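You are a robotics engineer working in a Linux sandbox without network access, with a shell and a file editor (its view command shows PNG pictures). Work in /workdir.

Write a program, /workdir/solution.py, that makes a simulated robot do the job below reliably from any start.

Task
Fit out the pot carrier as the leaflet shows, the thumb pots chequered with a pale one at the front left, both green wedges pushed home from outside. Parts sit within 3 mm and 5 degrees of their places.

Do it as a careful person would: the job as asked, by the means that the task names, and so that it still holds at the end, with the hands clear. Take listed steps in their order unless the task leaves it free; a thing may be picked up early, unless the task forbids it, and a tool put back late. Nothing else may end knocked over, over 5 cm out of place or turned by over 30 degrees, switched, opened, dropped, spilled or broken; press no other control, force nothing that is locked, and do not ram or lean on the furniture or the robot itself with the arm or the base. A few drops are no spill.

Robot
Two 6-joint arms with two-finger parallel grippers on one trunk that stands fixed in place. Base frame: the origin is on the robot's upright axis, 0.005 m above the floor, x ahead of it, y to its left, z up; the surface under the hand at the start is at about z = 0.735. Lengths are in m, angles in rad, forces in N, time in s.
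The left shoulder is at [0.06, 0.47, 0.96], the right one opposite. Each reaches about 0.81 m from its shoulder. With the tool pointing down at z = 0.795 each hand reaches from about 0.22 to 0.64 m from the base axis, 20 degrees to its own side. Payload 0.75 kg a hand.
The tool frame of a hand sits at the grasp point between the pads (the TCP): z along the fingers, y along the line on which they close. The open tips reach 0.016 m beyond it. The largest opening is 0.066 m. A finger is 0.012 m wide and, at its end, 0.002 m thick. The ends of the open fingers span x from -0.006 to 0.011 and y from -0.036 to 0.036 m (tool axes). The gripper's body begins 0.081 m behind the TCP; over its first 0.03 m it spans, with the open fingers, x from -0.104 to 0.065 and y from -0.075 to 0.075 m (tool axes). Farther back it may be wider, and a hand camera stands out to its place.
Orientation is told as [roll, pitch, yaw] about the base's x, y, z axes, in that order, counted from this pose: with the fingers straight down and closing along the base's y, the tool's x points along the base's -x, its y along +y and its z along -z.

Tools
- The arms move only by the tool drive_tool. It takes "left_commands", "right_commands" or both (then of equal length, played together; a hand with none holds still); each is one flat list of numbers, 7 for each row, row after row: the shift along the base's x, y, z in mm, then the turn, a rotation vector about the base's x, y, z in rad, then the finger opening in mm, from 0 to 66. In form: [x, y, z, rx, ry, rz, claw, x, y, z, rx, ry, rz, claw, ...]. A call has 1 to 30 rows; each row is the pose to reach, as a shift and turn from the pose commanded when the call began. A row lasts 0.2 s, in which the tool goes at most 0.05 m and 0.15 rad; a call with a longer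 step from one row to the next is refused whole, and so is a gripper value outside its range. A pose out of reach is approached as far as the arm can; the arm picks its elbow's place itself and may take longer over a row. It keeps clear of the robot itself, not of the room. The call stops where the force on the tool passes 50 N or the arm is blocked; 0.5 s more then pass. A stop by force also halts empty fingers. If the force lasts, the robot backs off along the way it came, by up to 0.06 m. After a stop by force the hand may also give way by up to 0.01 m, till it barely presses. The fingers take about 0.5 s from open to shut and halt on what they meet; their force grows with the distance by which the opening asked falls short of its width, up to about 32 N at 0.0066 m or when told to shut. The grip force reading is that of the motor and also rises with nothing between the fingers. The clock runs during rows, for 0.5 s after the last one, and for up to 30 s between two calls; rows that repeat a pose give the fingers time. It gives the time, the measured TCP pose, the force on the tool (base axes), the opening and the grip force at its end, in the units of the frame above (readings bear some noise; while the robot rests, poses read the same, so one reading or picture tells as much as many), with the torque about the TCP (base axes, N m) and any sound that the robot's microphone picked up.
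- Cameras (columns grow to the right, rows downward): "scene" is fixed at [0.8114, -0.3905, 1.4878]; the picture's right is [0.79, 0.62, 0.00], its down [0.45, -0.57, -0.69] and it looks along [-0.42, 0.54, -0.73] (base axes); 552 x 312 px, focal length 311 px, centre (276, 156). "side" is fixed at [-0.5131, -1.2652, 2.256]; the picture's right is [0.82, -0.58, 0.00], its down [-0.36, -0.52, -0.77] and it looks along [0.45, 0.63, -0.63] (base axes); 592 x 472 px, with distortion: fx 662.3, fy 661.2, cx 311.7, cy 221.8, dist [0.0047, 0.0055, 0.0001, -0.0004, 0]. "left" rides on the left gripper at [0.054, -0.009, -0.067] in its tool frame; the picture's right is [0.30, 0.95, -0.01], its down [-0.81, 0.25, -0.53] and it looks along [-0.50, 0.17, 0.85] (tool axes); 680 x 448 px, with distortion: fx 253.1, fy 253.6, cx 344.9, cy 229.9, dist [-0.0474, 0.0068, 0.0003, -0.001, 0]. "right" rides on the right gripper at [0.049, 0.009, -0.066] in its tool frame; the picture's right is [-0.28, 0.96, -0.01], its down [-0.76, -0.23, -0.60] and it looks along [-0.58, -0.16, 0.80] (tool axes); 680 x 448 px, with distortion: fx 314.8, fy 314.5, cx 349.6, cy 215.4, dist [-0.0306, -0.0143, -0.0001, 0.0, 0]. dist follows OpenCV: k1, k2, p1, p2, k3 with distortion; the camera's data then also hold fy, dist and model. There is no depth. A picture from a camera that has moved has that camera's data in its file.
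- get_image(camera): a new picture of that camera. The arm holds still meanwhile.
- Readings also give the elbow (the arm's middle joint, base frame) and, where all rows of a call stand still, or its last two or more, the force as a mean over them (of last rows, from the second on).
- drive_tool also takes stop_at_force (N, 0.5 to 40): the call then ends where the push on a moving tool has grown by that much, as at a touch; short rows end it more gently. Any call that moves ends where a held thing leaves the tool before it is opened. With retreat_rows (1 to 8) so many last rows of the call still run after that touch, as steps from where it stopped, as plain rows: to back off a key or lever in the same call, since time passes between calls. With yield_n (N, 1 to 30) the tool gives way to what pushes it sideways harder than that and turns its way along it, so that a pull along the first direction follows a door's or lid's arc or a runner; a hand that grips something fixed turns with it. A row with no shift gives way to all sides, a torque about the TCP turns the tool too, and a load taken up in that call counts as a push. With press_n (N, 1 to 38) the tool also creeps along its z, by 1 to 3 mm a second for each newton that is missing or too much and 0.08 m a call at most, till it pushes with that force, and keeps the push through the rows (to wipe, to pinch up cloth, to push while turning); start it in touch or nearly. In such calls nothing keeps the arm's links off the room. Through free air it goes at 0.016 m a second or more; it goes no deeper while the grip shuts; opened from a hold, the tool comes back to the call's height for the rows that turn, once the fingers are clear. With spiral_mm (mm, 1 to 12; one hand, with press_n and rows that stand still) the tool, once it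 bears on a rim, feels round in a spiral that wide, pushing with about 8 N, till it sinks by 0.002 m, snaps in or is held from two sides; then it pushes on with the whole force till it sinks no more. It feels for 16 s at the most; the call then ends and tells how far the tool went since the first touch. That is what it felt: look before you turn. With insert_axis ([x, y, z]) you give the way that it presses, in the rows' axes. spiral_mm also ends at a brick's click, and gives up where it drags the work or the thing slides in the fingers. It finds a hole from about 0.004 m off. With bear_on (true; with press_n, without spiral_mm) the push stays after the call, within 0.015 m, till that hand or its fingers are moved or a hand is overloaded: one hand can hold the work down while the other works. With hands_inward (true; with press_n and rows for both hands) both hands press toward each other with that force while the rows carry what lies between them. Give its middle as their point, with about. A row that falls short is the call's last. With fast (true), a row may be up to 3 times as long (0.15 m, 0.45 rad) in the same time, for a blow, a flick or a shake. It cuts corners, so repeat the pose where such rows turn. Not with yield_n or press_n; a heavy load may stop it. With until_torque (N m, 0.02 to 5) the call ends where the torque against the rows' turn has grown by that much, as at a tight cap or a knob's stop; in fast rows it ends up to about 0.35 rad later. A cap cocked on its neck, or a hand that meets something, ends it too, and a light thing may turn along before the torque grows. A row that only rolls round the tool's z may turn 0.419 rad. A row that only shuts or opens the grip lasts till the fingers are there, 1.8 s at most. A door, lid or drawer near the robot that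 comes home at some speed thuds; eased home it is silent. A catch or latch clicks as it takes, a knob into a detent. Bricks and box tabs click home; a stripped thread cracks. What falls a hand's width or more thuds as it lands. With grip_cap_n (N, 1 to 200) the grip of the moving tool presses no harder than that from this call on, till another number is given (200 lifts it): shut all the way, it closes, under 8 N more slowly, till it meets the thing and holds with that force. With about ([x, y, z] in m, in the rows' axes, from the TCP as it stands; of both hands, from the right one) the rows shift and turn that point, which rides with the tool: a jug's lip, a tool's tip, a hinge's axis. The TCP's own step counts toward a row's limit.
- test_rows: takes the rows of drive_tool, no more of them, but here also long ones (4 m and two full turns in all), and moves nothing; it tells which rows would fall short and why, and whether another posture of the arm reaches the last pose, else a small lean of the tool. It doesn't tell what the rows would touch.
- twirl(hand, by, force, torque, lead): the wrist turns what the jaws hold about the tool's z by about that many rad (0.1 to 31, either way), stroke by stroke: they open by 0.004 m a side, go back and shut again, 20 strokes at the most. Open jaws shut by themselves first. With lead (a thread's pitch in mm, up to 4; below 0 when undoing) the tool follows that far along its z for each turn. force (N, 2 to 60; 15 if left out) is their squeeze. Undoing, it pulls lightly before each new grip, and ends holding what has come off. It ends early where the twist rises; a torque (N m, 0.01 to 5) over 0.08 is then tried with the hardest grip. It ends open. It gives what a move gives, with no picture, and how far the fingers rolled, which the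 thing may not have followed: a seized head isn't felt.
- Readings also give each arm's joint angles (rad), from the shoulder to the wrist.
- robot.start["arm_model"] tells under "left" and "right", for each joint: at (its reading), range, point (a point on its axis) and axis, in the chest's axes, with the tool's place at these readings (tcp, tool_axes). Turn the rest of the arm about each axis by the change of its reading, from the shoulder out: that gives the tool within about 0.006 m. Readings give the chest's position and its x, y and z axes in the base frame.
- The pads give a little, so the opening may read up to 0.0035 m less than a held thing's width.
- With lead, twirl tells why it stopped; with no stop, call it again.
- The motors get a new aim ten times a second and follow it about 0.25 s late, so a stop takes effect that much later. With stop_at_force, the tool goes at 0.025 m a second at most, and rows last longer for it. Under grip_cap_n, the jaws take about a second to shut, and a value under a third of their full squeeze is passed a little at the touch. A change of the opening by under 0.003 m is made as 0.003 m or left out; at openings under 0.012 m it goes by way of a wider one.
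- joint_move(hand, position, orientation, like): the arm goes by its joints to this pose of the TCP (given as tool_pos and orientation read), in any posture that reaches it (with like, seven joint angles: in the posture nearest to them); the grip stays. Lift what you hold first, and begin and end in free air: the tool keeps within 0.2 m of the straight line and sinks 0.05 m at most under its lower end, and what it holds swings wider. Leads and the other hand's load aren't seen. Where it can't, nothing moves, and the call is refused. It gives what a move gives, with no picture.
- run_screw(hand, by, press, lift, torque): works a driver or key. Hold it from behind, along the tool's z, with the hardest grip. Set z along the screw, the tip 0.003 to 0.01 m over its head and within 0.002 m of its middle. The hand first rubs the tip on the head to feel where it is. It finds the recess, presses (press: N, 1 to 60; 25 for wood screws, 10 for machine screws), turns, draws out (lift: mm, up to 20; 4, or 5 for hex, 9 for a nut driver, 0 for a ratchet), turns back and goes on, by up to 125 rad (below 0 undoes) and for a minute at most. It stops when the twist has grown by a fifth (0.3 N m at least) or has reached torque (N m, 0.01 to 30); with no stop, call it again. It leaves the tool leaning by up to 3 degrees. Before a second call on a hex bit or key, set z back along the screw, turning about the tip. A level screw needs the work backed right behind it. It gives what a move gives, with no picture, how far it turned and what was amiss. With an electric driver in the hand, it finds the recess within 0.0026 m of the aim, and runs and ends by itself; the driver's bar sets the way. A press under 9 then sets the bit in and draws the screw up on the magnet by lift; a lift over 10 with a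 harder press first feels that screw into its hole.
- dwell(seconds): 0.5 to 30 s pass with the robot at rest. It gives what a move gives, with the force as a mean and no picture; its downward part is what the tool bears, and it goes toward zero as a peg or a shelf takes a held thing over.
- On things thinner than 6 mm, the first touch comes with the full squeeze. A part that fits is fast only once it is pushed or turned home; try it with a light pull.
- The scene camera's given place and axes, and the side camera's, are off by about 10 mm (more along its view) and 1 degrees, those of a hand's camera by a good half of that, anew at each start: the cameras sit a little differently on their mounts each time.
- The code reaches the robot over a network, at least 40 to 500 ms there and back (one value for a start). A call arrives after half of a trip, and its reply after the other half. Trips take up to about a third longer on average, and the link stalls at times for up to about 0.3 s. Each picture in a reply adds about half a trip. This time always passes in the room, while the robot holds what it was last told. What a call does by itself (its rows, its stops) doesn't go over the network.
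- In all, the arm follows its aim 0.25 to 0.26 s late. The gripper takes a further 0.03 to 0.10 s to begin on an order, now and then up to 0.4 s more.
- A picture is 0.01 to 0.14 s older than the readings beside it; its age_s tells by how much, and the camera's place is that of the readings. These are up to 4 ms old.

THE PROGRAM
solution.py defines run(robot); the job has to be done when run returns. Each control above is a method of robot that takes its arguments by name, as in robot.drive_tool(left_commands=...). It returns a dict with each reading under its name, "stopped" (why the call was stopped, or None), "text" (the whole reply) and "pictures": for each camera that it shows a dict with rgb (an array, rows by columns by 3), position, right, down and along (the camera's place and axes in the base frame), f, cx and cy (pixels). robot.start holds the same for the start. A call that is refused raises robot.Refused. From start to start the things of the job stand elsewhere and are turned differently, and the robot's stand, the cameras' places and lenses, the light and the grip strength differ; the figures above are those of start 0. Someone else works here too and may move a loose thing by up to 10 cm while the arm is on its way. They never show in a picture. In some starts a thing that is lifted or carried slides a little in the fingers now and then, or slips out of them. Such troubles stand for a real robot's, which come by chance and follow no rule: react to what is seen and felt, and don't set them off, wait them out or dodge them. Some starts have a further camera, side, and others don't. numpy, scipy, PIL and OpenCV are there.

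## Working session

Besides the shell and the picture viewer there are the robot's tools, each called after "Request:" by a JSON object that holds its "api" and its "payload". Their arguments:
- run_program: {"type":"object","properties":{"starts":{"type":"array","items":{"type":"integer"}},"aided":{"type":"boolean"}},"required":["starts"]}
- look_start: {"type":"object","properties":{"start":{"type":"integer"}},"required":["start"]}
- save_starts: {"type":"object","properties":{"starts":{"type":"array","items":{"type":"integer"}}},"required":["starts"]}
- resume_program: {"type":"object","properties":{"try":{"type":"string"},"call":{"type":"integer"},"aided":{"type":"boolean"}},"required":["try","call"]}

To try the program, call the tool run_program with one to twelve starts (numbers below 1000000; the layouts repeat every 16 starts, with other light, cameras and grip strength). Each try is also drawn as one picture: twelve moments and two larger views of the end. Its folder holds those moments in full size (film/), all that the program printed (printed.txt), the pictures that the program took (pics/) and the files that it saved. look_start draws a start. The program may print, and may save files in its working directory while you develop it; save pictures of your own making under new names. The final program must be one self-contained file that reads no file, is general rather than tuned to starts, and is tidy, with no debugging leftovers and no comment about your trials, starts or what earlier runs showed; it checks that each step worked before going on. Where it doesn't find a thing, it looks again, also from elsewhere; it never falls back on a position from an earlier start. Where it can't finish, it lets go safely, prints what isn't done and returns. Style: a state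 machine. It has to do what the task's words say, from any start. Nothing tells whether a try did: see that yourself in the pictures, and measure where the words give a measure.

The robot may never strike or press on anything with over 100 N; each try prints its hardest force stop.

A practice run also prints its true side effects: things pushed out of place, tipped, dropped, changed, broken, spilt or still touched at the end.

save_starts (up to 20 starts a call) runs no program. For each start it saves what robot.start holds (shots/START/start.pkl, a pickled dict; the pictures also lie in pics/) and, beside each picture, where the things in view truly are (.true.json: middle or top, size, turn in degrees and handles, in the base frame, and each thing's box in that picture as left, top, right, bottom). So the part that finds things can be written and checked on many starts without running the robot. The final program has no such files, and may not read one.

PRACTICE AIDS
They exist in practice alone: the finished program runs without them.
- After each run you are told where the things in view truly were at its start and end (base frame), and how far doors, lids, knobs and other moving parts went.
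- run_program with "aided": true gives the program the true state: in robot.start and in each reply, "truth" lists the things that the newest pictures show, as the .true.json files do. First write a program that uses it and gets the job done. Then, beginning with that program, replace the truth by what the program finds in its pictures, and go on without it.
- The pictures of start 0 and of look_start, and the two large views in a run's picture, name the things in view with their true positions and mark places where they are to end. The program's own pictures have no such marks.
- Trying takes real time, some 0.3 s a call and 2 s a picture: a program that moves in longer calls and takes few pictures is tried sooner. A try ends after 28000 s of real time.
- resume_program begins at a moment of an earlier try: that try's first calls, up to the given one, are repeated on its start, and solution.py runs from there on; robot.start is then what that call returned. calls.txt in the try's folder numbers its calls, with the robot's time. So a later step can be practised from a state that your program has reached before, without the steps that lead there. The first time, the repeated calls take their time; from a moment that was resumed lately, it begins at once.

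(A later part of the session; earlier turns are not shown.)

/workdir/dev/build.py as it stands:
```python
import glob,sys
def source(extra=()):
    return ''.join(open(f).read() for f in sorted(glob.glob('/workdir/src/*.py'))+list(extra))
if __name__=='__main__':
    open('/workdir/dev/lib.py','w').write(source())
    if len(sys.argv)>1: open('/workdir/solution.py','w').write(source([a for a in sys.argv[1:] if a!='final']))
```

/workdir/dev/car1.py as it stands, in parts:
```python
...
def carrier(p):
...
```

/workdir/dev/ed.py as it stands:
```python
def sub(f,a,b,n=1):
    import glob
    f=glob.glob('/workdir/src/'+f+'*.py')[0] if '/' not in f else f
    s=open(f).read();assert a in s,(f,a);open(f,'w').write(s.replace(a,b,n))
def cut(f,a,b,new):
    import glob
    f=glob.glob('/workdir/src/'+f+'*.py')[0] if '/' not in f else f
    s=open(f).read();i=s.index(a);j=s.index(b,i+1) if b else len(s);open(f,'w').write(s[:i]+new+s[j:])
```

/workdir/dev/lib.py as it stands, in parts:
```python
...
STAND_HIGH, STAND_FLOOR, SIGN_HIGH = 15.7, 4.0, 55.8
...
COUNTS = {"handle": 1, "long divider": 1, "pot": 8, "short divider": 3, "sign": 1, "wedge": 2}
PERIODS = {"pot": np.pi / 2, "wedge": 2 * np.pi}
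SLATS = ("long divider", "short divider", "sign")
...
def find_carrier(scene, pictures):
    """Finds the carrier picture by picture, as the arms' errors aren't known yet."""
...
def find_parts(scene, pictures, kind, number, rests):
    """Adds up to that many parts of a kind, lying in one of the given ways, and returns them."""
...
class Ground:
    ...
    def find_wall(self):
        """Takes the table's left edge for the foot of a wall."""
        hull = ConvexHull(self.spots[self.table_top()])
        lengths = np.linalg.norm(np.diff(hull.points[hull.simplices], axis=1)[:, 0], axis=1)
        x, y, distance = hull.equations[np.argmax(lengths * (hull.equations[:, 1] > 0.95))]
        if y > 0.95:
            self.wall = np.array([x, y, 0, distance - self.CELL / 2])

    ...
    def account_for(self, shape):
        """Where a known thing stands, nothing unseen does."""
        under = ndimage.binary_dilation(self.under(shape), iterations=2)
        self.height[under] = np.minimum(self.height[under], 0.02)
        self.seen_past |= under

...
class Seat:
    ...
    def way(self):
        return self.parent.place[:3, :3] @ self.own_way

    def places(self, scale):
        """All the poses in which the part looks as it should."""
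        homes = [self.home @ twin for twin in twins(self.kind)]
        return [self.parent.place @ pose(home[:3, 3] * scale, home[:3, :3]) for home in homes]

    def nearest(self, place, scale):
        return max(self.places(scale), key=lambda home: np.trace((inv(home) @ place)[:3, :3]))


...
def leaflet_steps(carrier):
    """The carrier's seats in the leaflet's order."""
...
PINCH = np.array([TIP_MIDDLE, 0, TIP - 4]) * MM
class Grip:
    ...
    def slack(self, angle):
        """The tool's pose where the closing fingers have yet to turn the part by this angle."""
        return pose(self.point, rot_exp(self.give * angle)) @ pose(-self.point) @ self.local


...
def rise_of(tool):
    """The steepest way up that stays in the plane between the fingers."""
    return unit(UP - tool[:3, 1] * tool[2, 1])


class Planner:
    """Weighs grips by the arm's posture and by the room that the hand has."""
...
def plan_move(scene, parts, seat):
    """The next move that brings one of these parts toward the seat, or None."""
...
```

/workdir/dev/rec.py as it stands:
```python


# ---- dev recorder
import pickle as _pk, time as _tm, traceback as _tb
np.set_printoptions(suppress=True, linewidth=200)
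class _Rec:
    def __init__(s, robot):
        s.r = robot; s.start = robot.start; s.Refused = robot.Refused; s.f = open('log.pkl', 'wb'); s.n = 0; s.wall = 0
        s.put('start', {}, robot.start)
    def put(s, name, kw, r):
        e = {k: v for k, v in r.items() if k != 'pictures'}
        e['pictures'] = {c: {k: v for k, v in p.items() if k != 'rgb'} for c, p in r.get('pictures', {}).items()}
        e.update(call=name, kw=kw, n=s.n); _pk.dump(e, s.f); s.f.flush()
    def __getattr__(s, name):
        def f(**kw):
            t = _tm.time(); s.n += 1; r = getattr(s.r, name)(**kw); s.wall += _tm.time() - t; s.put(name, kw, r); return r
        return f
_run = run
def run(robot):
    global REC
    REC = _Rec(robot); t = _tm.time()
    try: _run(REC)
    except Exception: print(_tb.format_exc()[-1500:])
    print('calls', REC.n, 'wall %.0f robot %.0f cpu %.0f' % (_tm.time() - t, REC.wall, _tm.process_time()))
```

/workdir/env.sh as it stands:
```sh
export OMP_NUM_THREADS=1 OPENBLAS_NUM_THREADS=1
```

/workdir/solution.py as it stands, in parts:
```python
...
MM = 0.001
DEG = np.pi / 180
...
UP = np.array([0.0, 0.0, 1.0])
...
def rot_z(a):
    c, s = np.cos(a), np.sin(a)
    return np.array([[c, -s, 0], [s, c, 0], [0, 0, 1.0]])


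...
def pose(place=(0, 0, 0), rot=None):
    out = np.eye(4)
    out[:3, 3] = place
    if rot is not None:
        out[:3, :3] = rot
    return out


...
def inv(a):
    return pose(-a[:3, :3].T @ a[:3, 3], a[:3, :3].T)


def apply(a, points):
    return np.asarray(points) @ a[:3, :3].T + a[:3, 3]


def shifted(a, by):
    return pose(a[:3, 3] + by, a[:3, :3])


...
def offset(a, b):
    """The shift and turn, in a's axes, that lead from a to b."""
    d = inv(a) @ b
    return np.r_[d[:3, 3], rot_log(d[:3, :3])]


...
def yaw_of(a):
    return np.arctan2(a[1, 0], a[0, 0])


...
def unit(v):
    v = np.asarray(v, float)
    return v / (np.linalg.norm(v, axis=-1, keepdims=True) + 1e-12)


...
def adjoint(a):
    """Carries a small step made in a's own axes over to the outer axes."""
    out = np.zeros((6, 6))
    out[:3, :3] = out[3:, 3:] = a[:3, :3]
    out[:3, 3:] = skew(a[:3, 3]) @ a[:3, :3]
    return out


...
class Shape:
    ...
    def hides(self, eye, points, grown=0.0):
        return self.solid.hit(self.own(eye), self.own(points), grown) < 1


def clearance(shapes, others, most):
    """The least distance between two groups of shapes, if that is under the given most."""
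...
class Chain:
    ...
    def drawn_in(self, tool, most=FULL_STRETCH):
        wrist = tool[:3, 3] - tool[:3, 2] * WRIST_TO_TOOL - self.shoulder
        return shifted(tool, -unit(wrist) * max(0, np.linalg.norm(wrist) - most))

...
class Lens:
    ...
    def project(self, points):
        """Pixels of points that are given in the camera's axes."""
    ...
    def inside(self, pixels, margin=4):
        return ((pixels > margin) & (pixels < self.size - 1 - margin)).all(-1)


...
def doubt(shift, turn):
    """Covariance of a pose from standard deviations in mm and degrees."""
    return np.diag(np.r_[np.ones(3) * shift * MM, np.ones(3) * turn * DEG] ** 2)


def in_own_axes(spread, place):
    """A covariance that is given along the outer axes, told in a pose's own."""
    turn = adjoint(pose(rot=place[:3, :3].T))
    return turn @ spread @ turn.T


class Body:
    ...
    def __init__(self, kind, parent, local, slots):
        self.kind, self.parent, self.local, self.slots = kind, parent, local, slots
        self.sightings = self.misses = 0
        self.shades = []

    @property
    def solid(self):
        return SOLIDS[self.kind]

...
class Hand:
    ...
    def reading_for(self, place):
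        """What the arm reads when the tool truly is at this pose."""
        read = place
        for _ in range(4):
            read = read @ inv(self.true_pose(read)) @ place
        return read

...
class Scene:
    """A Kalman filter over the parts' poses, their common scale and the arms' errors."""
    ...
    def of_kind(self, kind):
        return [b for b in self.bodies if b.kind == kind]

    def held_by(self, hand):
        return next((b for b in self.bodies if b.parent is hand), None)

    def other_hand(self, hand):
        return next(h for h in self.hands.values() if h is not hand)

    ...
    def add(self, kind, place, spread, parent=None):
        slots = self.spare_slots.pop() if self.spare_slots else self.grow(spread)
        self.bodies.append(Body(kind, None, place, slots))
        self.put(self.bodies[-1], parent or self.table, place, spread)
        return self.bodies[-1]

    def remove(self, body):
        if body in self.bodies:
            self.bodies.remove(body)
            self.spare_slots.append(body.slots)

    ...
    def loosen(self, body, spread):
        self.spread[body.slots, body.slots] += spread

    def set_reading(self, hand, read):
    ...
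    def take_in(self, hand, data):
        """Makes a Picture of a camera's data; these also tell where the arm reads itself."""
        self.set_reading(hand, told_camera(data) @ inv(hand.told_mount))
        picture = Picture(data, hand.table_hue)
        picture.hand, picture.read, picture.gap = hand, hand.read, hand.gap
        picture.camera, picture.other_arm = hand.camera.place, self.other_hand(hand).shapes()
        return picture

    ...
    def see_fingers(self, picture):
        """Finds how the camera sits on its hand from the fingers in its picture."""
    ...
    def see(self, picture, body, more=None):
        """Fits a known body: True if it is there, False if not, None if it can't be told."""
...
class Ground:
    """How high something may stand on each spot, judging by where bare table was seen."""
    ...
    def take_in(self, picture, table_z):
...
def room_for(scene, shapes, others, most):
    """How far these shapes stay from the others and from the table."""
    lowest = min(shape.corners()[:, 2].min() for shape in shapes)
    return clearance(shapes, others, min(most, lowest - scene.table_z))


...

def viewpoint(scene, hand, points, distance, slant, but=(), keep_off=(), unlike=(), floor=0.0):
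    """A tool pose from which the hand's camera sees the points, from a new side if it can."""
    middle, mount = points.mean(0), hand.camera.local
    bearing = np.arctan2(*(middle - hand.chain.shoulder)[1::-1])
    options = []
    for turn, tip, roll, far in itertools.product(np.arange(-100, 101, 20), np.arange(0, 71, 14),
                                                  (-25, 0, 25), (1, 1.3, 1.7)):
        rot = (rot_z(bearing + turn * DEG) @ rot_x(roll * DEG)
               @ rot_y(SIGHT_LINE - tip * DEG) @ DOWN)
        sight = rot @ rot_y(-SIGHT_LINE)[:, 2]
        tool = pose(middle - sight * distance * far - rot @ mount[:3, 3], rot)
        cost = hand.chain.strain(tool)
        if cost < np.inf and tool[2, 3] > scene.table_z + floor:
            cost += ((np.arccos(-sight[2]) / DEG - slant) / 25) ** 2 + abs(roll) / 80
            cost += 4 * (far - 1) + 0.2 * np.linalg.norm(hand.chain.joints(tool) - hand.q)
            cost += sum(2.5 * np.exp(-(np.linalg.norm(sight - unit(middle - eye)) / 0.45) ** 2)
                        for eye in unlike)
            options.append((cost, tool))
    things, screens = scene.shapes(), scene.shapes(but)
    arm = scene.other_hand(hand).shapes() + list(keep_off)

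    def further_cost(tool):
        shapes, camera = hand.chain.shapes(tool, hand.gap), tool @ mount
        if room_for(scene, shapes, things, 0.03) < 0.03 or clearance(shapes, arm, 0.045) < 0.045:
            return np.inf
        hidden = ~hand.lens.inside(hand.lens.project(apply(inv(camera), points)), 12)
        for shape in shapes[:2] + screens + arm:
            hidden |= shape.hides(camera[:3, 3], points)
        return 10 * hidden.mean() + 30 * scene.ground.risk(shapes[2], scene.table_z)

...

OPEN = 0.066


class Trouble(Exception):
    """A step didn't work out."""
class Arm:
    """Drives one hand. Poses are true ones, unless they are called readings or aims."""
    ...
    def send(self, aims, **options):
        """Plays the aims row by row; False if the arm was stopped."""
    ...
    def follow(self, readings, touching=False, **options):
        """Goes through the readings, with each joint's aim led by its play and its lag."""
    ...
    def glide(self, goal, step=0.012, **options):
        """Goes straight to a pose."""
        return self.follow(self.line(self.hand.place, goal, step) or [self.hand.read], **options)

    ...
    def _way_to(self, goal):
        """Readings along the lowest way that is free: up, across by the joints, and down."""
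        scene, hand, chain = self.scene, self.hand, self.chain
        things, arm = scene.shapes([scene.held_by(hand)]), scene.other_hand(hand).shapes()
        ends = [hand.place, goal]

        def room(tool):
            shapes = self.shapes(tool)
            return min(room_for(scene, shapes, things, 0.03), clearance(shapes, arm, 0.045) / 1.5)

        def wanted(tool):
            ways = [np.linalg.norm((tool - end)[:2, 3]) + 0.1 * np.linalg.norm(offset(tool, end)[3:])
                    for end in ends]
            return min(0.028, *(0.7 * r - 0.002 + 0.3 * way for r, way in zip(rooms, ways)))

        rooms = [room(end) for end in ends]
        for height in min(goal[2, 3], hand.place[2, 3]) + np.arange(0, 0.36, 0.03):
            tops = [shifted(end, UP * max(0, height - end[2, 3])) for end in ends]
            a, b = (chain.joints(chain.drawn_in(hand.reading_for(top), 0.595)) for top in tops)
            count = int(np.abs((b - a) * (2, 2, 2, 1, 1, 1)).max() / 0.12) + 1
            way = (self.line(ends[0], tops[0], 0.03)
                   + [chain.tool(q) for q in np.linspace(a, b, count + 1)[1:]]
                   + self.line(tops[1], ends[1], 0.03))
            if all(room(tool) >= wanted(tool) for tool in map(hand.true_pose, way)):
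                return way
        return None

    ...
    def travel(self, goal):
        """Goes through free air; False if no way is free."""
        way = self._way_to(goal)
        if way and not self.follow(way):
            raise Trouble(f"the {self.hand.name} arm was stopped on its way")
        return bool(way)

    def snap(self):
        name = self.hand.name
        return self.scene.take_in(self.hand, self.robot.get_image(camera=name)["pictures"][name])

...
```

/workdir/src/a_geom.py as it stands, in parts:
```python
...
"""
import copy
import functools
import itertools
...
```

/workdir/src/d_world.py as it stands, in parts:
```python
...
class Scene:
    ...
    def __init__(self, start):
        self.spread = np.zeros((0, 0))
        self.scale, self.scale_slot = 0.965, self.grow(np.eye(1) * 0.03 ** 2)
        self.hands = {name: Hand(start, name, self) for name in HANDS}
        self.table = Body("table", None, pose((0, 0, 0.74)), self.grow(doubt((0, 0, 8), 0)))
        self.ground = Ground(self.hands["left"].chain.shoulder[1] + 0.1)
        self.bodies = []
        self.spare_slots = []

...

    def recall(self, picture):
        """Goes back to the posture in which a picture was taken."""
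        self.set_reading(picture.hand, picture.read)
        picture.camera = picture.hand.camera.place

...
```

```bash
cd /workdir && . env.sh && cat > src/h_eyes.py <<'E'


# ---------------------------------------------------------------- looking

def about_pinch(part, spread):
    """A covariance that is given at the finger ends, told in the held part's own axes."""
    carry = adjoint(inv(part.local) @ pose(PINCH))
    return carry @ spread @ carry.T


def jolt(body):
    """How far a body may have moved since it was last seen."""
    if isinstance(body.parent, Hand):
        return about_pinch(body, doubt((3, 0.4, 3), (1.5, 4, 1.5)))
    if body.kind == "carrier":
        return doubt((3, 3, 0.05), (0.02, 0.02, 1.2))
    if body.parent.kind == "carrier":
        return doubt(2.5, np.minimum(4, 0.25 / np.ptp(body.solid.corners, axis=0)[[2, 0, 0]]))
    return in_own_axes(doubt((5, 5, 0.3), (0.5, 0.5, min(8, 0.25 / body.solid.radius))), body.place)


class Eyes:
    """Takes the hand cameras to where they can see, and keeps the scene up to date."""

    SPOTS = {"left": ((0.33, 0.18), (0.5, 0.1), (0.58, 0.25), (0.66, 0.44), (0.5, 0.5), (0.31, 0.48)),
             "right": ((0.33, -0.12), (0.55, -0.12), (0.52, 0.12), (0.35, 0.1))}

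    def __init__(self, scene, arms):
        self.scene, self.arms = scene, arms
        self.random = np.random.default_rng(0)

    def look(self, hand, *focus, wide=False):
        """Takes a picture and fits the bodies in focus; if wide, all the others nearby too."""
        scene, picture = self.scene, self.arms[hand].snap()
        near = [body for body in scene.bodies if wide and body not in focus
                and np.linalg.norm((body.place - picture.camera)[:3, 3]) < 0.42]
        bodies = sorted([*focus, *near], key=lambda body: body.kind != "carrier")
        for body in bodies:
            body.seen = scene.see(picture, body, jolt(body) if body in focus else None)
            if body.seen is False and body not in focus:
                body.seen = scene.see(picture, body, jolt(body))
            if body.seen:
                body.misses = 0
            elif body.fit.count > 80:
                body.misses += 1
        if wide:
            self.map_ground([picture])
        return picture

    def map_ground(self, pictures):
        for picture in pictures:
            self.scene.ground.take_in(picture, self.scene.table_z)
        for body in self.scene.bodies:
            if not isinstance(body.parent, Hand):
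                self.scene.ground.account_for(self.scene.shape(body))

    def go_see(self, hand, points, distance, slant, **wishes):
        """Takes a hand to a viewpoint; False if there is none within its reach."""
        arm = self.arms[hand]
        tool = viewpoint(self.scene, arm, points, distance, slant, **wishes)
        return tool is not None and arm.travel(tool)

    def make_room(self, hand):
        """Sends the other hand out of the way."""
        self.arms[self.scene.other_hand(hand)].park()

    def scan(self, hand, spots):
        """Pictures of the table round each spot, from changing sides."""
        pictures, sides = [], []
        self.make_room(hand)
        for x, y in spots:
            middle = np.array([x, y, self.scene.table_z + 0.02])
            points = middle + np.array(list(itertools.product((-0.07, 0, 0.07), (-0.1, 0, 0.1), (0,))))
            if self.go_see(hand, points, 0.33, 25, floor=0.23, unlike=[middle + s for s in sides[-2:]]):
                pictures.append(self.look(hand, wide=True))
                sides.append(pictures[-1].camera[:3, 3] - middle)
        return pictures

    def scan_table(self, scatter=0.0):
        return [picture for name, spots in self.SPOTS.items() for picture in self.scan(
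            self.scene.hands[name], self.random.normal(spots, scatter))]

    def scan_round(self, point):
        hand = min(self.arms, key=lambda h: np.linalg.norm(h.chain.shoulder - point))
        turn = self.random.uniform(0, 2 * np.pi)
        return self.scan(hand, [(point + rot_z(turn + k * np.pi / 2)[:, 0] * 0.06)[:2]
                                for k in range(4)])

    def settle(self, pictures):
        """Maps the ground anew from pictures that were taken before the arms' errors were known."""
        scene = self.scene
        scene.ground = Ground(scene.own_width)
        with scene.looking_back():
            for picture in pictures:
                scene.recall(picture)
        self.map_ground(pictures)
        scene.ground.find_wall()

    def find_missing(self, pictures):
        """Searches the pictures for all the parts that aren't known."""
        scene = self.scene
        with scene.looking_back():
            for kind, count in COUNTS.items():
                if kind == "sign" and not scene.of_kind("stand"):
                    for stand in find_parts(scene, pictures, "sign in stand", 1, [(np.eye(3), np.pi)]):
                        stand.kind = "stand"
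                        scene.add(kind, shifted(stand.place, UP * STAND_FLOOR * MM), doubt(1, 1.5))
                missing = count - len(scene.of_kind(kind))
                if missing:
                    find_parts(scene, pictures, kind, missing, [(np.eye(3), PERIODS.get(kind, np.pi))])
        self.map_ground([])

    def points_on(self, body, place=None):
        outline = self.scene.shape(body, place).outline()
        outline = outline[outline[:, 2] >= np.median(outline[:, 2])]
        return outline[::max(1, len(outline) // 24)]

    def inspect(self, hand, part, views, *with_it):
        """Looks at a part from that many sides; whether it showed."""
        eyes, shown = [], 0
        for _ in range(views + 1):
            distance = 0.15 + 0.6 * part.solid.radius
            if shown < views and self.go_see(hand, self.points_on(part), distance, 35,
                                             but=[part], unlike=eyes):
                picture = self.look(hand, part, *with_it, wide=True)
                eyes.append(picture.camera[:3, 3])
                shown += bool(part.seen)
        return shown > 0
E
cat > src/i_job.py <<'E'


# ---------------------------------------------------------------- the job

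class State(enum.Enum):
    SURVEY = "survey"
    CHOOSE = "choose"
    SEARCH = "search"
    PICK = "pick"
    CARRY = "carry"
    FIT = "fit"
    RELEASE = "release"
    CHECK = "check"
    PRESS = "press"
    RECOVER = "recover"
    REVIEW = "review"
    FINISH = "finish"
    END = "end"


class Fitter:
    """The state machine: each state is a method that returns the next state."""

    def __init__(self, robot):
        self.robot, self.scene = robot, Scene(robot.start)
        self.arms = {hand: Arm(robot, self.scene, hand) for hand in self.scene.hands.values()}
        self.eyes = Eyes(self.scene, self.arms)
        self.carrier = self.seat = self.move = self.watcher = None
        self.seats, self.done = [], set()
        self.troubles = self.searches = self.reviews = 0

    def run(self):
        state = State.SURVEY
        while state is not State.END:
            try:
                state = getattr(self, state.value)()
            except (Trouble, self.robot.Refused) as trouble:
                state = self.after_trouble(state, trouble)
        undone = [seat.name for seat in self.seats if seat not in self.done]
        if undone or not self.seats:
            print("Not done:", ", ".join(undone) or "everything, as the carrier wasn't found")
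        else:
            print("The pot carrier is fitted out.")

    def after_trouble(self, state, trouble):
        print(f"{state.value}: {trouble}")
        self.troubles += 1
        if state is State.FINISH:
            return State.END
        return State.RECOVER if self.troubles < 12 else State.FINISH

    # ------------------------------------------------------------ helpers

    @property
    def arm(self):
        return self.arms[self.move.hand]

    def loose_parts(self, seat):
        parts = [part for part in self.scene.of_kind(seat.kind)
                 if all(part is not other.part for other in self.seats)]
        if seat.pale is None or not parts:
            return parts
        shades = {pot: np.median(pot.shades) for pot in self.scene.of_kind("pot") if pot.shades}
        middle = np.mean(np.percentile(list(shades.values()), (20, 80)))
        return [pot for pot in parts if pot in shades and (shades[pot] > middle) == seat.pale]

    def errors(self, part, seat):
        """How far the part's corners are beside their way in, and how far each has yet to go."""
        corners = np.array(list(itertools.product(*zip(part.solid.low, part.solid.high))))
        home = seat.nearest(part.place, self.scene.scale)
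        goals = apply(home, corners * self.scene.scale)
        apart = apply(part.place, corners * self.scene.scale) - goals
        leading = (goals - goals.mean(0)) @ seat.way < 0
        to_go = apart @ seat.way
        beside = (apart - np.outer(to_go, seat.way)) @ home[:3, :3]
        return np.abs(beside[leading]).max(), to_go[leading]

    def is_home(self, seat, slack=1.0):
        part, scale = seat.part, self.scene.scale
        middle = pose(part.solid.middle * scale)
        error = offset(seat.nearest(part.place, scale) @ middle, part.place @ middle)
        return (np.linalg.norm(error[:3]) < 1.9 * MM * slack
                and np.linalg.norm(error[3:]) < 3.6 * DEG * slack
                and self.errors(part, seat)[1].max() < 1.9 * MM * slack)

    def tool_for(self, height):
        """The tool's pose with the held part that far from home."""
        seat, part = self.move.seat, self.move.part
        home = seat.places(self.scene.scale)[self.move.twin]
        return shifted(home, seat.way * height) @ inv(part.local)

    def check_hold(self):
        move = self.move
        if move.hand.gap < max(move.grip.width - 0.006, 0.0003):
            self.lose(move.part)
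            raise Trouble(f"the {move.part.kind} is not in the fingers")

    def lose(self, part):
        self.scene.remove(part)
        self.last_seen = part.place[:3, 3]
        for seat in self.seats:
            if seat.part is part:
                seat.part = None
                self.done.discard(seat)

    def watch(self):
        """Measures the part against the carrier, from its own hand and from the other."""
        part = self.move.part
        if part.parent is self.move.hand:
            self.check_hold()
            self.scene.loosen(part, about_pinch(part, doubt(0.1, (0.1, 0.15, 0.1))))
        self.scene.loosen(self.carrier, doubt((0.15, 0.15, 0), (0, 0, 0.05)))
        marks = [seat.part for seat in self.done if part.kind == "pot" and seat.kind in SLATS
                 or seat.kind == "handle"]
        seen = False
        for hand in filter(None, (self.move.hand, self.watcher)):
            self.eyes.look(hand, self.carrier, *marks, part)
            seen = seen or part.seen
        return seen

    def line_up(self, height, tolerance, tries):
        """Brings the held part onto its way in, that far from home."""
        for _ in range(tries):
            self.arm.glide(self.tool_for(height))
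            seen = self.watch()
            if seen and self.errors(self.move.part, self.move.seat)[0] < tolerance:
                return
        if not seen or self.carrier.misses > 2:
            raise Trouble(f"the {self.move.part.kind} can't be seen against the carrier")

    def rock(self, height):
        """Lets the part bear lightly where it caught, and moves it in small loops."""
        part, goal = self.move.part, self.tool_for(height)
        middle = pose(apply(goal @ part.local, part.solid.middle))
        first = unit(np.cross(self.move.seat.way, self.carrier.place[:3, 1]))
        poses = []
        for k, size in enumerate(np.r_[np.linspace(0.5, 1.6, 14), np.linspace(1.4, 0, 6)] * MM):
            shift = size * (np.cos(k * 1.1) * first + np.sin(k * 1.1) * self.carrier.place[:3, 1])
            turn = rot_z(np.sin(k * 0.45) * size * 0.5 / max(part.solid.radius, 0.04))
            poses.append(middle @ pose(shift, turn) @ inv(middle) @ goal)
        self.arm.follow([self.move.hand.reading_for(p) for p in poses], touching=True)

    def feed(self):
        """Feeds the part in by short steps; whether it got home."""
        part, seat, caught = self.move.part, self.move.seat, 0
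        left = self.errors(part, seat)[1].max()
        while left > 0.9 * MM and caught < (3 if left > 2 * MM else 1):
            step = 0.008 if seat.tight and left > seat.entry - 0.003 else 0.012
            height = max(left - (0.005 if caught else step), -0.002)
            if caught:
                self.rock(height)
            else:
                self.arm.glide(self.tool_for(height), 0.004, touching=True)
            self.watch()
            before, left = left, self.errors(part, seat)[1].max()
            caught = 0 if before - left > 0.55 * (before - max(height, 0)) else caught + 1
        return left < 2 * MM

    # ------------------------------------------------------------ states

    def survey(self):
        scene, pictures = self.scene, []
        with scene.looking_back():
            for name, hand in scene.hands.items():
                picture = scene.take_in(hand, self.robot.start["pictures"][name])
                scene.see_fingers(picture)
                hand.table_hue = picture.table_hue
                pictures.append(picture)
        self.eyes.map_ground(pictures)
        for scatter in (0, 0.04, 0.08):
            pictures += self.eyes.scan_table(scatter)
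            with scene.looking_back():
                self.carrier = find_carrier(scene, pictures)
            if self.carrier:
                self.eyes.settle(pictures)
                self.eyes.find_missing(pictures)
                self.seats, self.last_seen = leaflet_steps(self.carrier), None
                return State.CHOOSE
        return State.FINISH

    def choose(self):
        seat = self.seat = next((seat for seat in self.seats if seat not in self.done), None)
        if seat is None:
            return State.REVIEW
        if len(self.scene.of_kind(seat.kind)) < COUNTS[seat.kind]:
            return State.SEARCH
        parts = [seat.part] if seat.part else self.loose_parts(seat)
        self.move = plan_move(self.scene, parts, seat)[1] if parts else None
        seat.tries += 1
        if self.move is None or seat.tries > 6:
            print(f"There is no way left to fit the {seat.name}.")
            return State.FINISH
        return State.PICK

    def search(self):
        self.searches += 1
        if self.searches > 6:
            print(f"A {self.seat.kind} is nowhere to be seen.")
            return State.FINISH
        near, self.last_seen = self.last_seen, None
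        self.eyes.find_missing(self.eyes.scan_table(0.04) if near is None
                               else self.eyes.scan_round(near))
        return State.CHOOSE

    def pick(self):
        move, arm, scene = self.move, self.arm, self.scene
        hand, part = move.hand, move.part

        def goal(height):
            tool = part.place @ move.grip.slack(move.slack)
            return shifted(tool, rise_of(tool) * height)

        self.eyes.make_room(hand)
        self.watcher, arm.claw = None, move.opening
        arm.go_above(goal(0.03))
        self.eyes.look(hand, part, wide=True)
        if not part.seen and not self.eyes.inspect(hand, part, 1):
            self.lose(part)
            raise Trouble(f"the {part.kind} is no longer where it was")
        arm.reach(goal(0.03))
        self.eyes.look(hand, part)
        for height, tolerance in ((0.03, (3, 2, 8)), (0, (1.5, 1.0, 1.5))):
            for _ in range(4):
                miss = np.abs(offset(hand.place @ pose(PINCH), goal(height) @ pose(PINCH))[:3])
                if (miss > np.array(tolerance) * MM).any():
                    arm.glide(goal(height), 0.008)
                    self.eyes.look(hand, part)
            if part.misses:
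                raise Trouble(f"the {part.kind} doesn't show between the fingers")
        arm.set_claw(0)
        scene.put(part, hand, hand.place @ inv(move.grip.local), np.zeros((6, 6)))
        scene.loosen(part, jolt(part))
        self.check_hold()
        arm.glide(shifted(hand.place, UP * 0.04), 0.01, touching=True)
        self.check_hold()
        self.eyes.look(hand, part)
        return State.CARRY

    def carry(self):
        move, arm, seat = self.move, self.arm, self.move.seat
        clear = seat.entry + 0.018
        arm.go_above(self.tool_for(clear))
        self.check_hold()
        self.eyes.look(move.hand, self.carrier, move.part, wide=True)
        if seat.parent is self.carrier:
            other = self.scene.other_hand(move.hand)
            entering = self.tool_for(seat.entry / 2) @ move.part.local
            keep_off = arm.shapes(self.tool_for(0)) + arm.shapes(self.tool_for(clear + 0.03))
            if self.eyes.go_see(other, self.eyes.points_on(move.part, entering), 0.22, 55,
                                but=[move.part], keep_off=keep_off):
                self.watcher = other
                self.eyes.look(other, self.carrier, move.part, wide=True)
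        arm.reach(shifted(self.tool_for(clear), UP * 0.012 * (1 - seat.way[2])))
        self.watch()
        return State.FIT

    def fit(self):
        seat = self.move.seat
        for _ in range(4):
            self.line_up(seat.entry + 0.004, (0.6 if seat.tight else 2) * MM, 5)
            if self.feed():
                return State.RELEASE
        raise Trouble(f"the {seat.name} won't go in")

    def release(self):
        move, arm = self.move, self.arm
        arm.follow([move.hand.read], touching=True)
        place = move.part.place
        arm.set_claw(move.grip.width + Planner.LET_GO)
        self.scene.put(move.part, move.seat.parent, place, doubt(1, 1))
        move.seat.part = move.part
        arm.glide(shifted(move.hand.place, UP * 0.04), 0.01)
        return State.CHECK

    def check(self):
        seat = self.move.seat
        seen = self.watch()
        if seat is not self.seat:
            return State.CHOOSE
        if not (seen and self.is_home(seat, 0.75)):
            seen = self.eyes.inspect(self.move.hand, seat.part, 2, self.carrier)
        if not seen:
            self.lose(seat.part)
            raise Trouble(f"the {seat.name} doesn't show in its seat")
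        if self.is_home(seat):
            self.done.add(seat)
        return State.CHOOSE

    def recover(self):
        for hand, arm in self.arms.items():
            if self.scene.held_by(hand):
                return State.RELEASE
            arm.rise()
        return State.CHOOSE if self.seats else State.SURVEY

    def review(self):
        return State.FINISH

    def finish(self):
        for arm in self.arms.values():
            arm.park()
        return State.END


def run(robot):
    Fitter(robot).run()
E
python3 - <<'E'
import sys;sys.path.insert(0,'/workdir/dev')
from ed import *
sub('a_','import copy\n','import contextlib\nimport copy\nimport enum\n')
sub('d_','''        self.ground = Ground(self.hands["left"].chain.shoulder[1] + 0.1)
''','''        self.own_width = self.hands["left"].chain.shoulder[1] + 0.1
        self.ground = Ground(self.own_width)
''')
sub('d_','''        self.sightings = self.misses = 0
''','''        self.sightings = self.misses = 0
        self.seen = self.fit = None
''')
sub('d_','''    def recall(self, picture):''','''    @contextlib.contextmanager
    def looking_back(self):
        """For work on earlier pictures; the hands' readings are put back afterwards."""
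        readings = {hand: hand.read for hand in self.hands.values()}
        yield
        for hand, read in readings.items():
            self.set_reading(hand, read)

    def recall(self, picture):''')
sub('e_sp','def viewpoint(scene, hand,','def viewpoint(scene, arm,')
sub('e_sp','''    middle, mount = points.mean(0), hand.camera.local''','''    hand, middle, mount = arm.hand, points.mean(0), arm.hand.camera.local''')
cut('e_sp','    things, screens = scene.shapes(), scene.shapes(but)','        return 10 * hidden','''    things, screens = scene.shapes([scene.held_by(hand)]), scene.shapes(but)
    other = scene.other_hand(hand).shapes() + list(keep_off)

    def further_cost(tool):
        shapes, camera = arm.shapes(tool), tool @ mount
        if room_for(scene, shapes, things, 0.03) < 0.03 or clearance(shapes, other, 0.045) < 0.045:
            return np.inf
        hidden = ~hand.lens.inside(hand.lens.project(apply(inv(camera), points)), 12)
        for shape in shapes[:2] + shapes[4:] + screens + (list(keep_off) or other)[:4]:
            hidden |= shape.hides(camera[:3, 3], points)
''')
sub('f_','OPEN = 0.066\n','OPEN = 0.066\nOVER_ALL = 0.18\n')
sub('f_','''    def snap(self):''','''    def reach(self, goal):
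        if not self.travel(goal):
            raise Trouble(f"the {self.hand.name} arm has no free way")

    def above(self, tool):
        """The pose over this one at which the hand and its load are higher than any part."""
        lowest = min(shape.corners()[:, 2].min() for shape in self.shapes(tool))
        lift = max(0, self.scene.table_z + OVER_ALL - lowest)
        return self.chain.drawn_in(shifted(tool, UP * lift), 0.585)

    def rise(self):
        top = self.above(self.hand.place)
        if top[2, 3] > self.hand.place[2, 3] + 0.015:
            self.glide(top, 0.03)

    def go_above(self, goal):
        self.reach(self.above(goal))

    def park(self):
        if np.linalg.norm(offset(self.hand.place, self.rest)) > 0.1:
            self.reach(self.rest)

    def set_claw(self, opening):
        self.claw = opening
        self.send([self.aim] * 4)

    def snap(self):''')
sub('f_','''        for height in min(goal[2, 3], hand.place[2, 3]) + np.arange(0, 0.36, 0.03):
''','''        far = np.linalg.norm((goal - hand.place)[:2, 3]) > 0.07
        least = max(self.above(end)[2, 3] for end in ends) if far else min(goal[2, 3], hand.place[2, 3])
        for height in least + np.arange(0, 0.3, 0.03):
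''')
sub('f_','''        if way and not self.follow(way):
            raise Trouble(f"the {self.hand.name} arm was stopped on its way")
        return bool(way)''','''        if way and not self.follow(way):
            raise Trouble(f"the {self.hand.name} arm was stopped on its way")
        return way is not None''')
E
cat > dev/hooks.py <<'E'


# ---- dev hooks (logging only)
import pickle as _pk2, time as _tm2
_LOG = open('trace.txt', 'w'); _SN = open('snaps.pkl', 'wb'); _F = []
def _say(*a): print(REC.n, *a, file=_LOG, flush=True)
def _wrap(cls, name, before=None, after=None):
    f = getattr(cls, name)
    def g(self, *a, **k):
        if before: before(self, *a, **k)
        r = f(self, *a, **k)
        if after: after(self, r, *a, **k)
        return r
    setattr(cls, name, g)
def _err(part, seat, scale):
    m = pose(part.solid.middle * scale); e = offset(seat.nearest(part.place, scale) @ m, part.place @ m)
    return '[%.1f %.1f %.1f | %.1f %.1f %.1f]' % (*e[:3] / MM, *e[3:] / DEG)
def _after_look(self, p, hand, *focus, wide=False):
    sc = self.scene; F = _F[0]
    fit = [b for b in sc.bodies if b.fit is not None and b.fit.picture is p and b.fit.count >= 25]
    s = ' '.join('%s%s%.2f/%d' % (b.kind[:2], '' if b.seen else '!', b.fit.share, b.fit.count) for b in fit if b in focus or not b.seen)
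    m = F.move
    if m and m.part in focus:
        if F.state == 'pick' and m.part.parent is not m.hand:
            e = offset(m.part.place @ m.grip.slack(m.slack) @ pose(PINCH), m.hand.place @ pose(PINCH)); s += ' tool[%.1f %.1f %.1f | %.1f %.1f %.1f]' % (*e[:3] / MM, *e[3:] / DEG)
        elif m.seat: s += ' ' + _err(m.part, m.seat, sc.scale)
        if m.part.parent is m.hand:
            e = offset(pose(PINCH), m.part.local @ m.grip.local @ pose(PINCH)); s += ' in[%.1f %.1f %.1f | %.1f %.1f %.1f] gap %.1f' % (*e[:3] / MM, *e[3:] / DEG, m.hand.gap / MM)
        if F.carrier in focus: s += ' car %.1f %.1f %.1f' % (*F.carrier.place[:2, 3] / MM, yaw_of(F.carrier.place) / DEG)
    _say('  look', hand.name[0], s)
    _pk2.dump(dict(n=REC.n, scale=sc.scale, camera=p.camera, hands={h.name: (h.place, h.gap) for h in sc.hands.values()}, table_z=sc.table_z, bodies=[(b.kind, b.place, b in fit and b.seen) for b in sc.bodies]), _SN); _SN.flush()
_wrap(Eyes, 'look', after=_after_look)
_wrap(Fitter, '__init__', after=lambda s, *a: _F.append(s))
def _state(name):
    def before(s):
        s.state = name; m = s.move
        _say(name.upper(), *([s.seat.name, '->', m.seat.name, m.hand.name, 'at', m.part.place[:3, 3].round(3), 'x %.0f tilt %.0f slack %.0f open %.0f' % (m.grip.point[0] / MM, np.arccos(np.clip(-m.grip.local[2, 2], -1, 1)) / DEG, m.slack / DEG, m.opening / MM)] if name == 'pick' else []), 'cpu %.0f' % _tm2.process_time())
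        if name in ('choose', 'finish', 'recover'):
            keep = [(b, b.fit) for b in s.scene.bodies]
            for b, _ in keep: b.fit = None
            try: _pk2.dump(_plain(s), open('scene%04d.pkl' % REC.n, 'wb'))
            except Exception as e: _say('dump failed', e)
            for b, f in keep: b.fit = f
    return before
def _plain(s):
    sc = s.scene; g = sc.ground
    return dict(scale=sc.scale, table=sc.table.local, ground=dict(height=g.height.astype(np.float16), seen_past=g.seen_past, wall=g.wall),
                hands={n: dict(errors=h.errors, read=h.read, gap=h.gap, mount=h.camera.local, hue=h.table_hue) for n, h in sc.hands.items()},
                bodies=[(b.kind, b.place, getattr(b.parent, 'kind', None) or b.parent.name, b.shades, next((t.name for t in s.seats if t.part is b), None)) for b in sc.bodies], done=[t.name for t in s.done])
for _s in State:
    if hasattr(Fitter, _s.value): _wrap(Fitter, _s.value, before=_state(_s.value))
_wrap(Fitter, 'after_trouble', before=lambda s, st, t: _say('TROUBLE', t))
_wrap(Fitter, 'rock', before=lambda s, *a: _say(' rock'))
_wrap(Fitter, 'feed', before=lambda s, *a: _say(' feed'))
E
python3 dev/build.py dev/hooks.py dev/rec.py && python3 -c "
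import ast;ast.parse(open('/workdir/solution.py').read())" && (cd /tmp && python3 -c "
import sys;sys.path.insert(0,'/workdir');import solution"); python3 -m pyflakes solution.py 2>&1 | head
```

```text
python3.13: No module named pyflakes
```

Request:
{"api": "run_program", "payload": {"starts": [2,11,15]}}

```text
start 2: the program ran to its end; ended at 706 s after 346 calls; force stops 0; side effects: carrier rib on the floor; carrier rib was dropped, not set down; picture: runs/008_start2/film.png
truly, at the start (base frame, m): pot carrier middle [0.471, 0.221, 0.825], turned -118.0 degrees; long divider middle [0.45, 0.425, 0.767], turned -7.0 degrees; black sign middle [0.294, 0.512, 0.78], turned -97.0 degrees; short divider middle [0.393, 0.476, 0.766], turned 176.0 degrees; short divider middle [0.615, 0.488, 0.763], turned -145.0 degrees; short divider middle [0.381, 0.587, 0.763], turned 114.0 degrees; pale thumb pot middle [0.554, -0.124, 0.782], turned -104.0 degrees; dark thumb pot middle [0.244, -0.094, 0.782], turned -140.0 degrees; dark thumb pot middle [0.347, -0.032, 0.782], turned -96.0 degrees; pale thumb pot middle [0.327, -0.11, 0.782], turned 168.0 degrees; pale thumb pot middle [0.409, -0.037, 0.782], turned -98.0 degrees; dark thumb pot middle [0.351, 0.036, 0.782], turned -110.0 degrees; dark thumb pot middle [0.246, 0.006, 0.782], turned -74.0 degrees; pale thumb pot middle [0.517, 0.051, 0.782], turned -83.0 degrees; carrier handle middle [0.325, 0.226, 0.754], turned -99.0 degrees; locking wedge middle [0.267, 0.285, 0.753], turned -94.0 degrees
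truly, at the end (base frame, m): pot carrier middle [0.376, 0.261, 0.831], turned -92.0 degrees; long divider middle [0.379, 0.262, 0.792], turned 87.0 degrees; black sign middle [0.294, 0.512, 0.78], turned -97.0 degrees; short divider middle [0.379, 0.261, 0.792], turned 178.0 degrees; short divider middle [0.382, 0.321, 0.8], turned 178.0 degrees; short divider middle [0.071, 0.436, 0.012], turned -10.0 degrees; pale thumb pot middle [0.554, -0.124, 0.782], turned -104.0 degrees; dark thumb pot middle [0.244, -0.094, 0.782], turned -140.0 degrees; dark thumb pot middle [0.347, -0.032, 0.782], turned -96.0 degrees; pale thumb pot middle [0.327, -0.11, 0.782], turned 168.0 degrees; pale thumb pot middle [0.409, -0.037, 0.782], turned -98.0 degrees; dark thumb pot middle [0.351, 0.036, 0.782], turned -110.0 degrees; dark thumb pot middle [0.246, 0.006, 0.782], turned -74.0 degrees; pale thumb pot middle [0.517, 0.051, 0.782], turned -83.0 degrees; carrier handle middle [0.274, 0.24, 0.754], turned -101.0 degrees; locking wedge middle [0.257, 0.287, 0.753], turned -89.0 degrees
fit: the short divider is not in the fingers
pick: the short divider is not in the fingers
search: the left arm has no free way
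search: the left arm has no free way
search: the left arm has no free way
A short divider is nowhere to be seen.
finish: the left arm has no free way
Not done: right short divider, sign, pale pot 1 at the front, pale pot 2 at the back, pale pot 3 at the front, pale pot 4 at the back, dark pot 1 at the back, dark pot 2 at the front, dark pot 3 at the back, dark pot 4 at the front, handle, left wedge, right wedge
calls 346 wall 651 robot 568 cpu 76

start 11: the program ran to its end; ended at 1010 s after 727 calls; force stops 2, the hardest at 55 N; side effects: none; picture: runs/008_start11/film.png
truly, at the start (base frame, m): pot carrier middle [0.474, 0.259, 0.828], turned -79.0 degrees; long divider middle [0.416, 0.452, 0.768], turned 6.0 degrees; black sign middle [0.245, 0.502, 0.781], turned -84.0 degrees; short divider middle [0.411, 0.497, 0.768], turned 6.0 degrees; short divider middle [0.578, 0.322, 0.764], turned 104.0 degrees; short divider middle [0.336, 0.616, 0.764], turned -4.0 degrees; pale thumb pot middle [0.544, 0.064, 0.784], turned -27.0 degrees; dark thumb pot middle [0.574, -0.083, 0.784], turned -61.0 degrees; dark thumb pot middle [0.304, -0.049, 0.784], turned -99.0 degrees; pale thumb pot middle [0.424, -0.129, 0.784], turned 177.0 degrees; pale thumb pot middle [0.471, 0.058, 0.784], turned -67.0 degrees; dark thumb pot middle [0.289, 0.102, 0.784], turned -88.0 degrees; dark thumb pot middle [0.39, -0.006, 0.784], turned -63.0 degrees; pale thumb pot middle [0.465, -0.032, 0.784], turned 68.0 degrees; carrier handle middle [0.352, 0.249, 0.755], turned -87.0 degrees; locking wedge middle [0.288, 0.216, 0.754], turned -165.0 degrees
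truly, at the end (base frame, m): pot carrier middle [0.524, 0.214, 0.828], turned -89.0 degrees; long divider middle [0.529, 0.214, 0.772], turned -89.0 degrees; black sign middle [0.245, 0.502, 0.781], turned -84.0 degrees; short divider middle [0.53, 0.215, 0.772], turned 1.0 degrees; short divider middle [0.608, 0.343, 0.753], turned 92.0 degrees; short divider middle [0.527, 0.276, 0.772], turned -179.0 degrees; pale thumb pot middle [0.565, 0.039, 0.784], turned -34.0 degrees; dark thumb pot middle [0.574, -0.083, 0.784], turned -61.0 degrees; dark thumb pot middle [0.304, -0.049, 0.784], turned -99.0 degrees; pale thumb pot middle [0.424, -0.129, 0.784], turned 177.0 degrees; pale thumb pot middle [0.477, 0.041, 0.784], turned -87.0 degrees; dark thumb pot middle [0.289, 0.102, 0.784], turned -88.0 degrees; dark thumb pot middle [0.39, -0.006, 0.784], turned -63.0 degrees; pale thumb pot middle [0.465, -0.032, 0.784], turned 68.0 degrees; carrier handle middle [0.352, 0.249, 0.755], turned -87.0 degrees; locking wedge middle [0.288, 0.216, 0.754], turned -165.0 degrees
fit: the left short divider won't go in
fit: the left short divider won't go in
fit: the short divider can't be seen against the carrier
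check: the left short divider doesn't show in its seat
pick: the short divider is no longer where it was
pick: the short divider is no longer where it was
search: the left arm was stopped on its way
There is no way left to fit the left short divider.
Not done: left short divider, right short divider, sign, pale pot 1 at the front, pale pot 2 at the back, pale pot 3 at the front, pale pot 4 at the back, dark pot 1 at the back, dark pot 2 at the front, dark pot 3 at the back, dark pot 4 at the front, handle, left wedge, right wedge
calls 727 wall 1040 robot 898 cpu 136

start 15: the program ran to its end; ended at 664 s after 402 calls; force stops 1, the hardest at 69 N; side effects: none; picture: runs/008_start15/film.png
truly, at the start (base frame, m): pot carrier middle [0.452, 0.135, 0.816], turned -94.0 degrees; long divider middle [0.574, 0.419, 0.757], turned -110.0 degrees; black sign middle [0.305, 0.464, 0.773], turned -96.0 degrees; short divider middle [0.566, 0.122, 0.757], turned -93.0 degrees; short divider middle [0.266, 0.255, 0.757], turned -100.0 degrees; short divider middle [0.352, 0.571, 0.757], turned 128.0 degrees; pale thumb pot middle [0.261, -0.087, 0.775], turned -114.0 degrees; dark thumb pot middle [0.422, -0.135, 0.775], turned -149.0 degrees; dark thumb pot middle [0.398, -0.075, 0.775], turned -152.0 degrees; pale thumb pot middle [0.336, -0.154, 0.775], turned -95.0 degrees; pale thumb pot middle [0.474, -0.054, 0.775], turned -111.0 degrees; dark thumb pot middle [0.245, 0.005, 0.775], turned -96.0 degrees; dark thumb pot middle [0.533, -0.159, 0.775], turned -87.0 degrees; pale thumb pot middle [0.589, -0.079, 0.775], turned 64.0 degrees; carrier handle middle [0.338, 0.17, 0.749], turned -94.0 degrees; locking wedge middle [0.299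, 0.19, 0.747], turned -74.0 degrees
truly, at the end (base frame, m): pot carrier middle [0.453, 0.135, 0.816], turned -95.0 degrees; long divider middle [0.457, 0.135, 0.764], turned 85.0 degrees; black sign middle [0.294, 0.116, 0.751], turned 3.0 degrees; short divider middle [0.452, 0.078, 0.764], turned -5.0 degrees; short divider middle [0.458, 0.135, 0.764], turned -5.0 degrees; short divider middle [0.463, 0.192, 0.764], turned -5.0 degrees; pale thumb pot middle [0.261, -0.087, 0.775], turned -114.0 degrees; dark thumb pot middle [0.422, -0.135, 0.775], turned -147.0 degrees; dark thumb pot middle [0.399, -0.075, 0.775], turned -150.0 degrees; pale thumb pot middle [0.325, -0.237, 0.775], turned -84.0 degrees; pale thumb pot middle [0.474, -0.054, 0.775], turned -111.0 degrees; dark thumb pot middle [0.244, 0.005, 0.775], turned -97.0 degrees; dark thumb pot middle [0.533, -0.159, 0.775], turned -87.0 degrees; pale thumb pot middle [0.589, -0.079, 0.775], turned 64.0 degrees; carrier handle middle [0.338, 0.17, 0.749], turned -94.0 degrees; locking wedge middle [0.299, 0.19, 0.747], turned -74.0 degrees
pick: the sign is not in the fingers
pick: the sign doesn't show between the fingers
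pick: the sign is no longer where it was
pick: the sign is no longer where it was
pick: the sign doesn't show between the fingers
There is no way left to fit the sign.
Not done: sign, pale pot 1 at the front, pale pot 2 at the back, pale pot 3 at the front, pale pot 4 at the back, dark pot 1 at the back, dark pot 2 at the front, dark pot 3 at the back, dark pot 4 at the front, handle, left wedge, right wedge
calls 402 wall 561 robot 476 cpu 78
```

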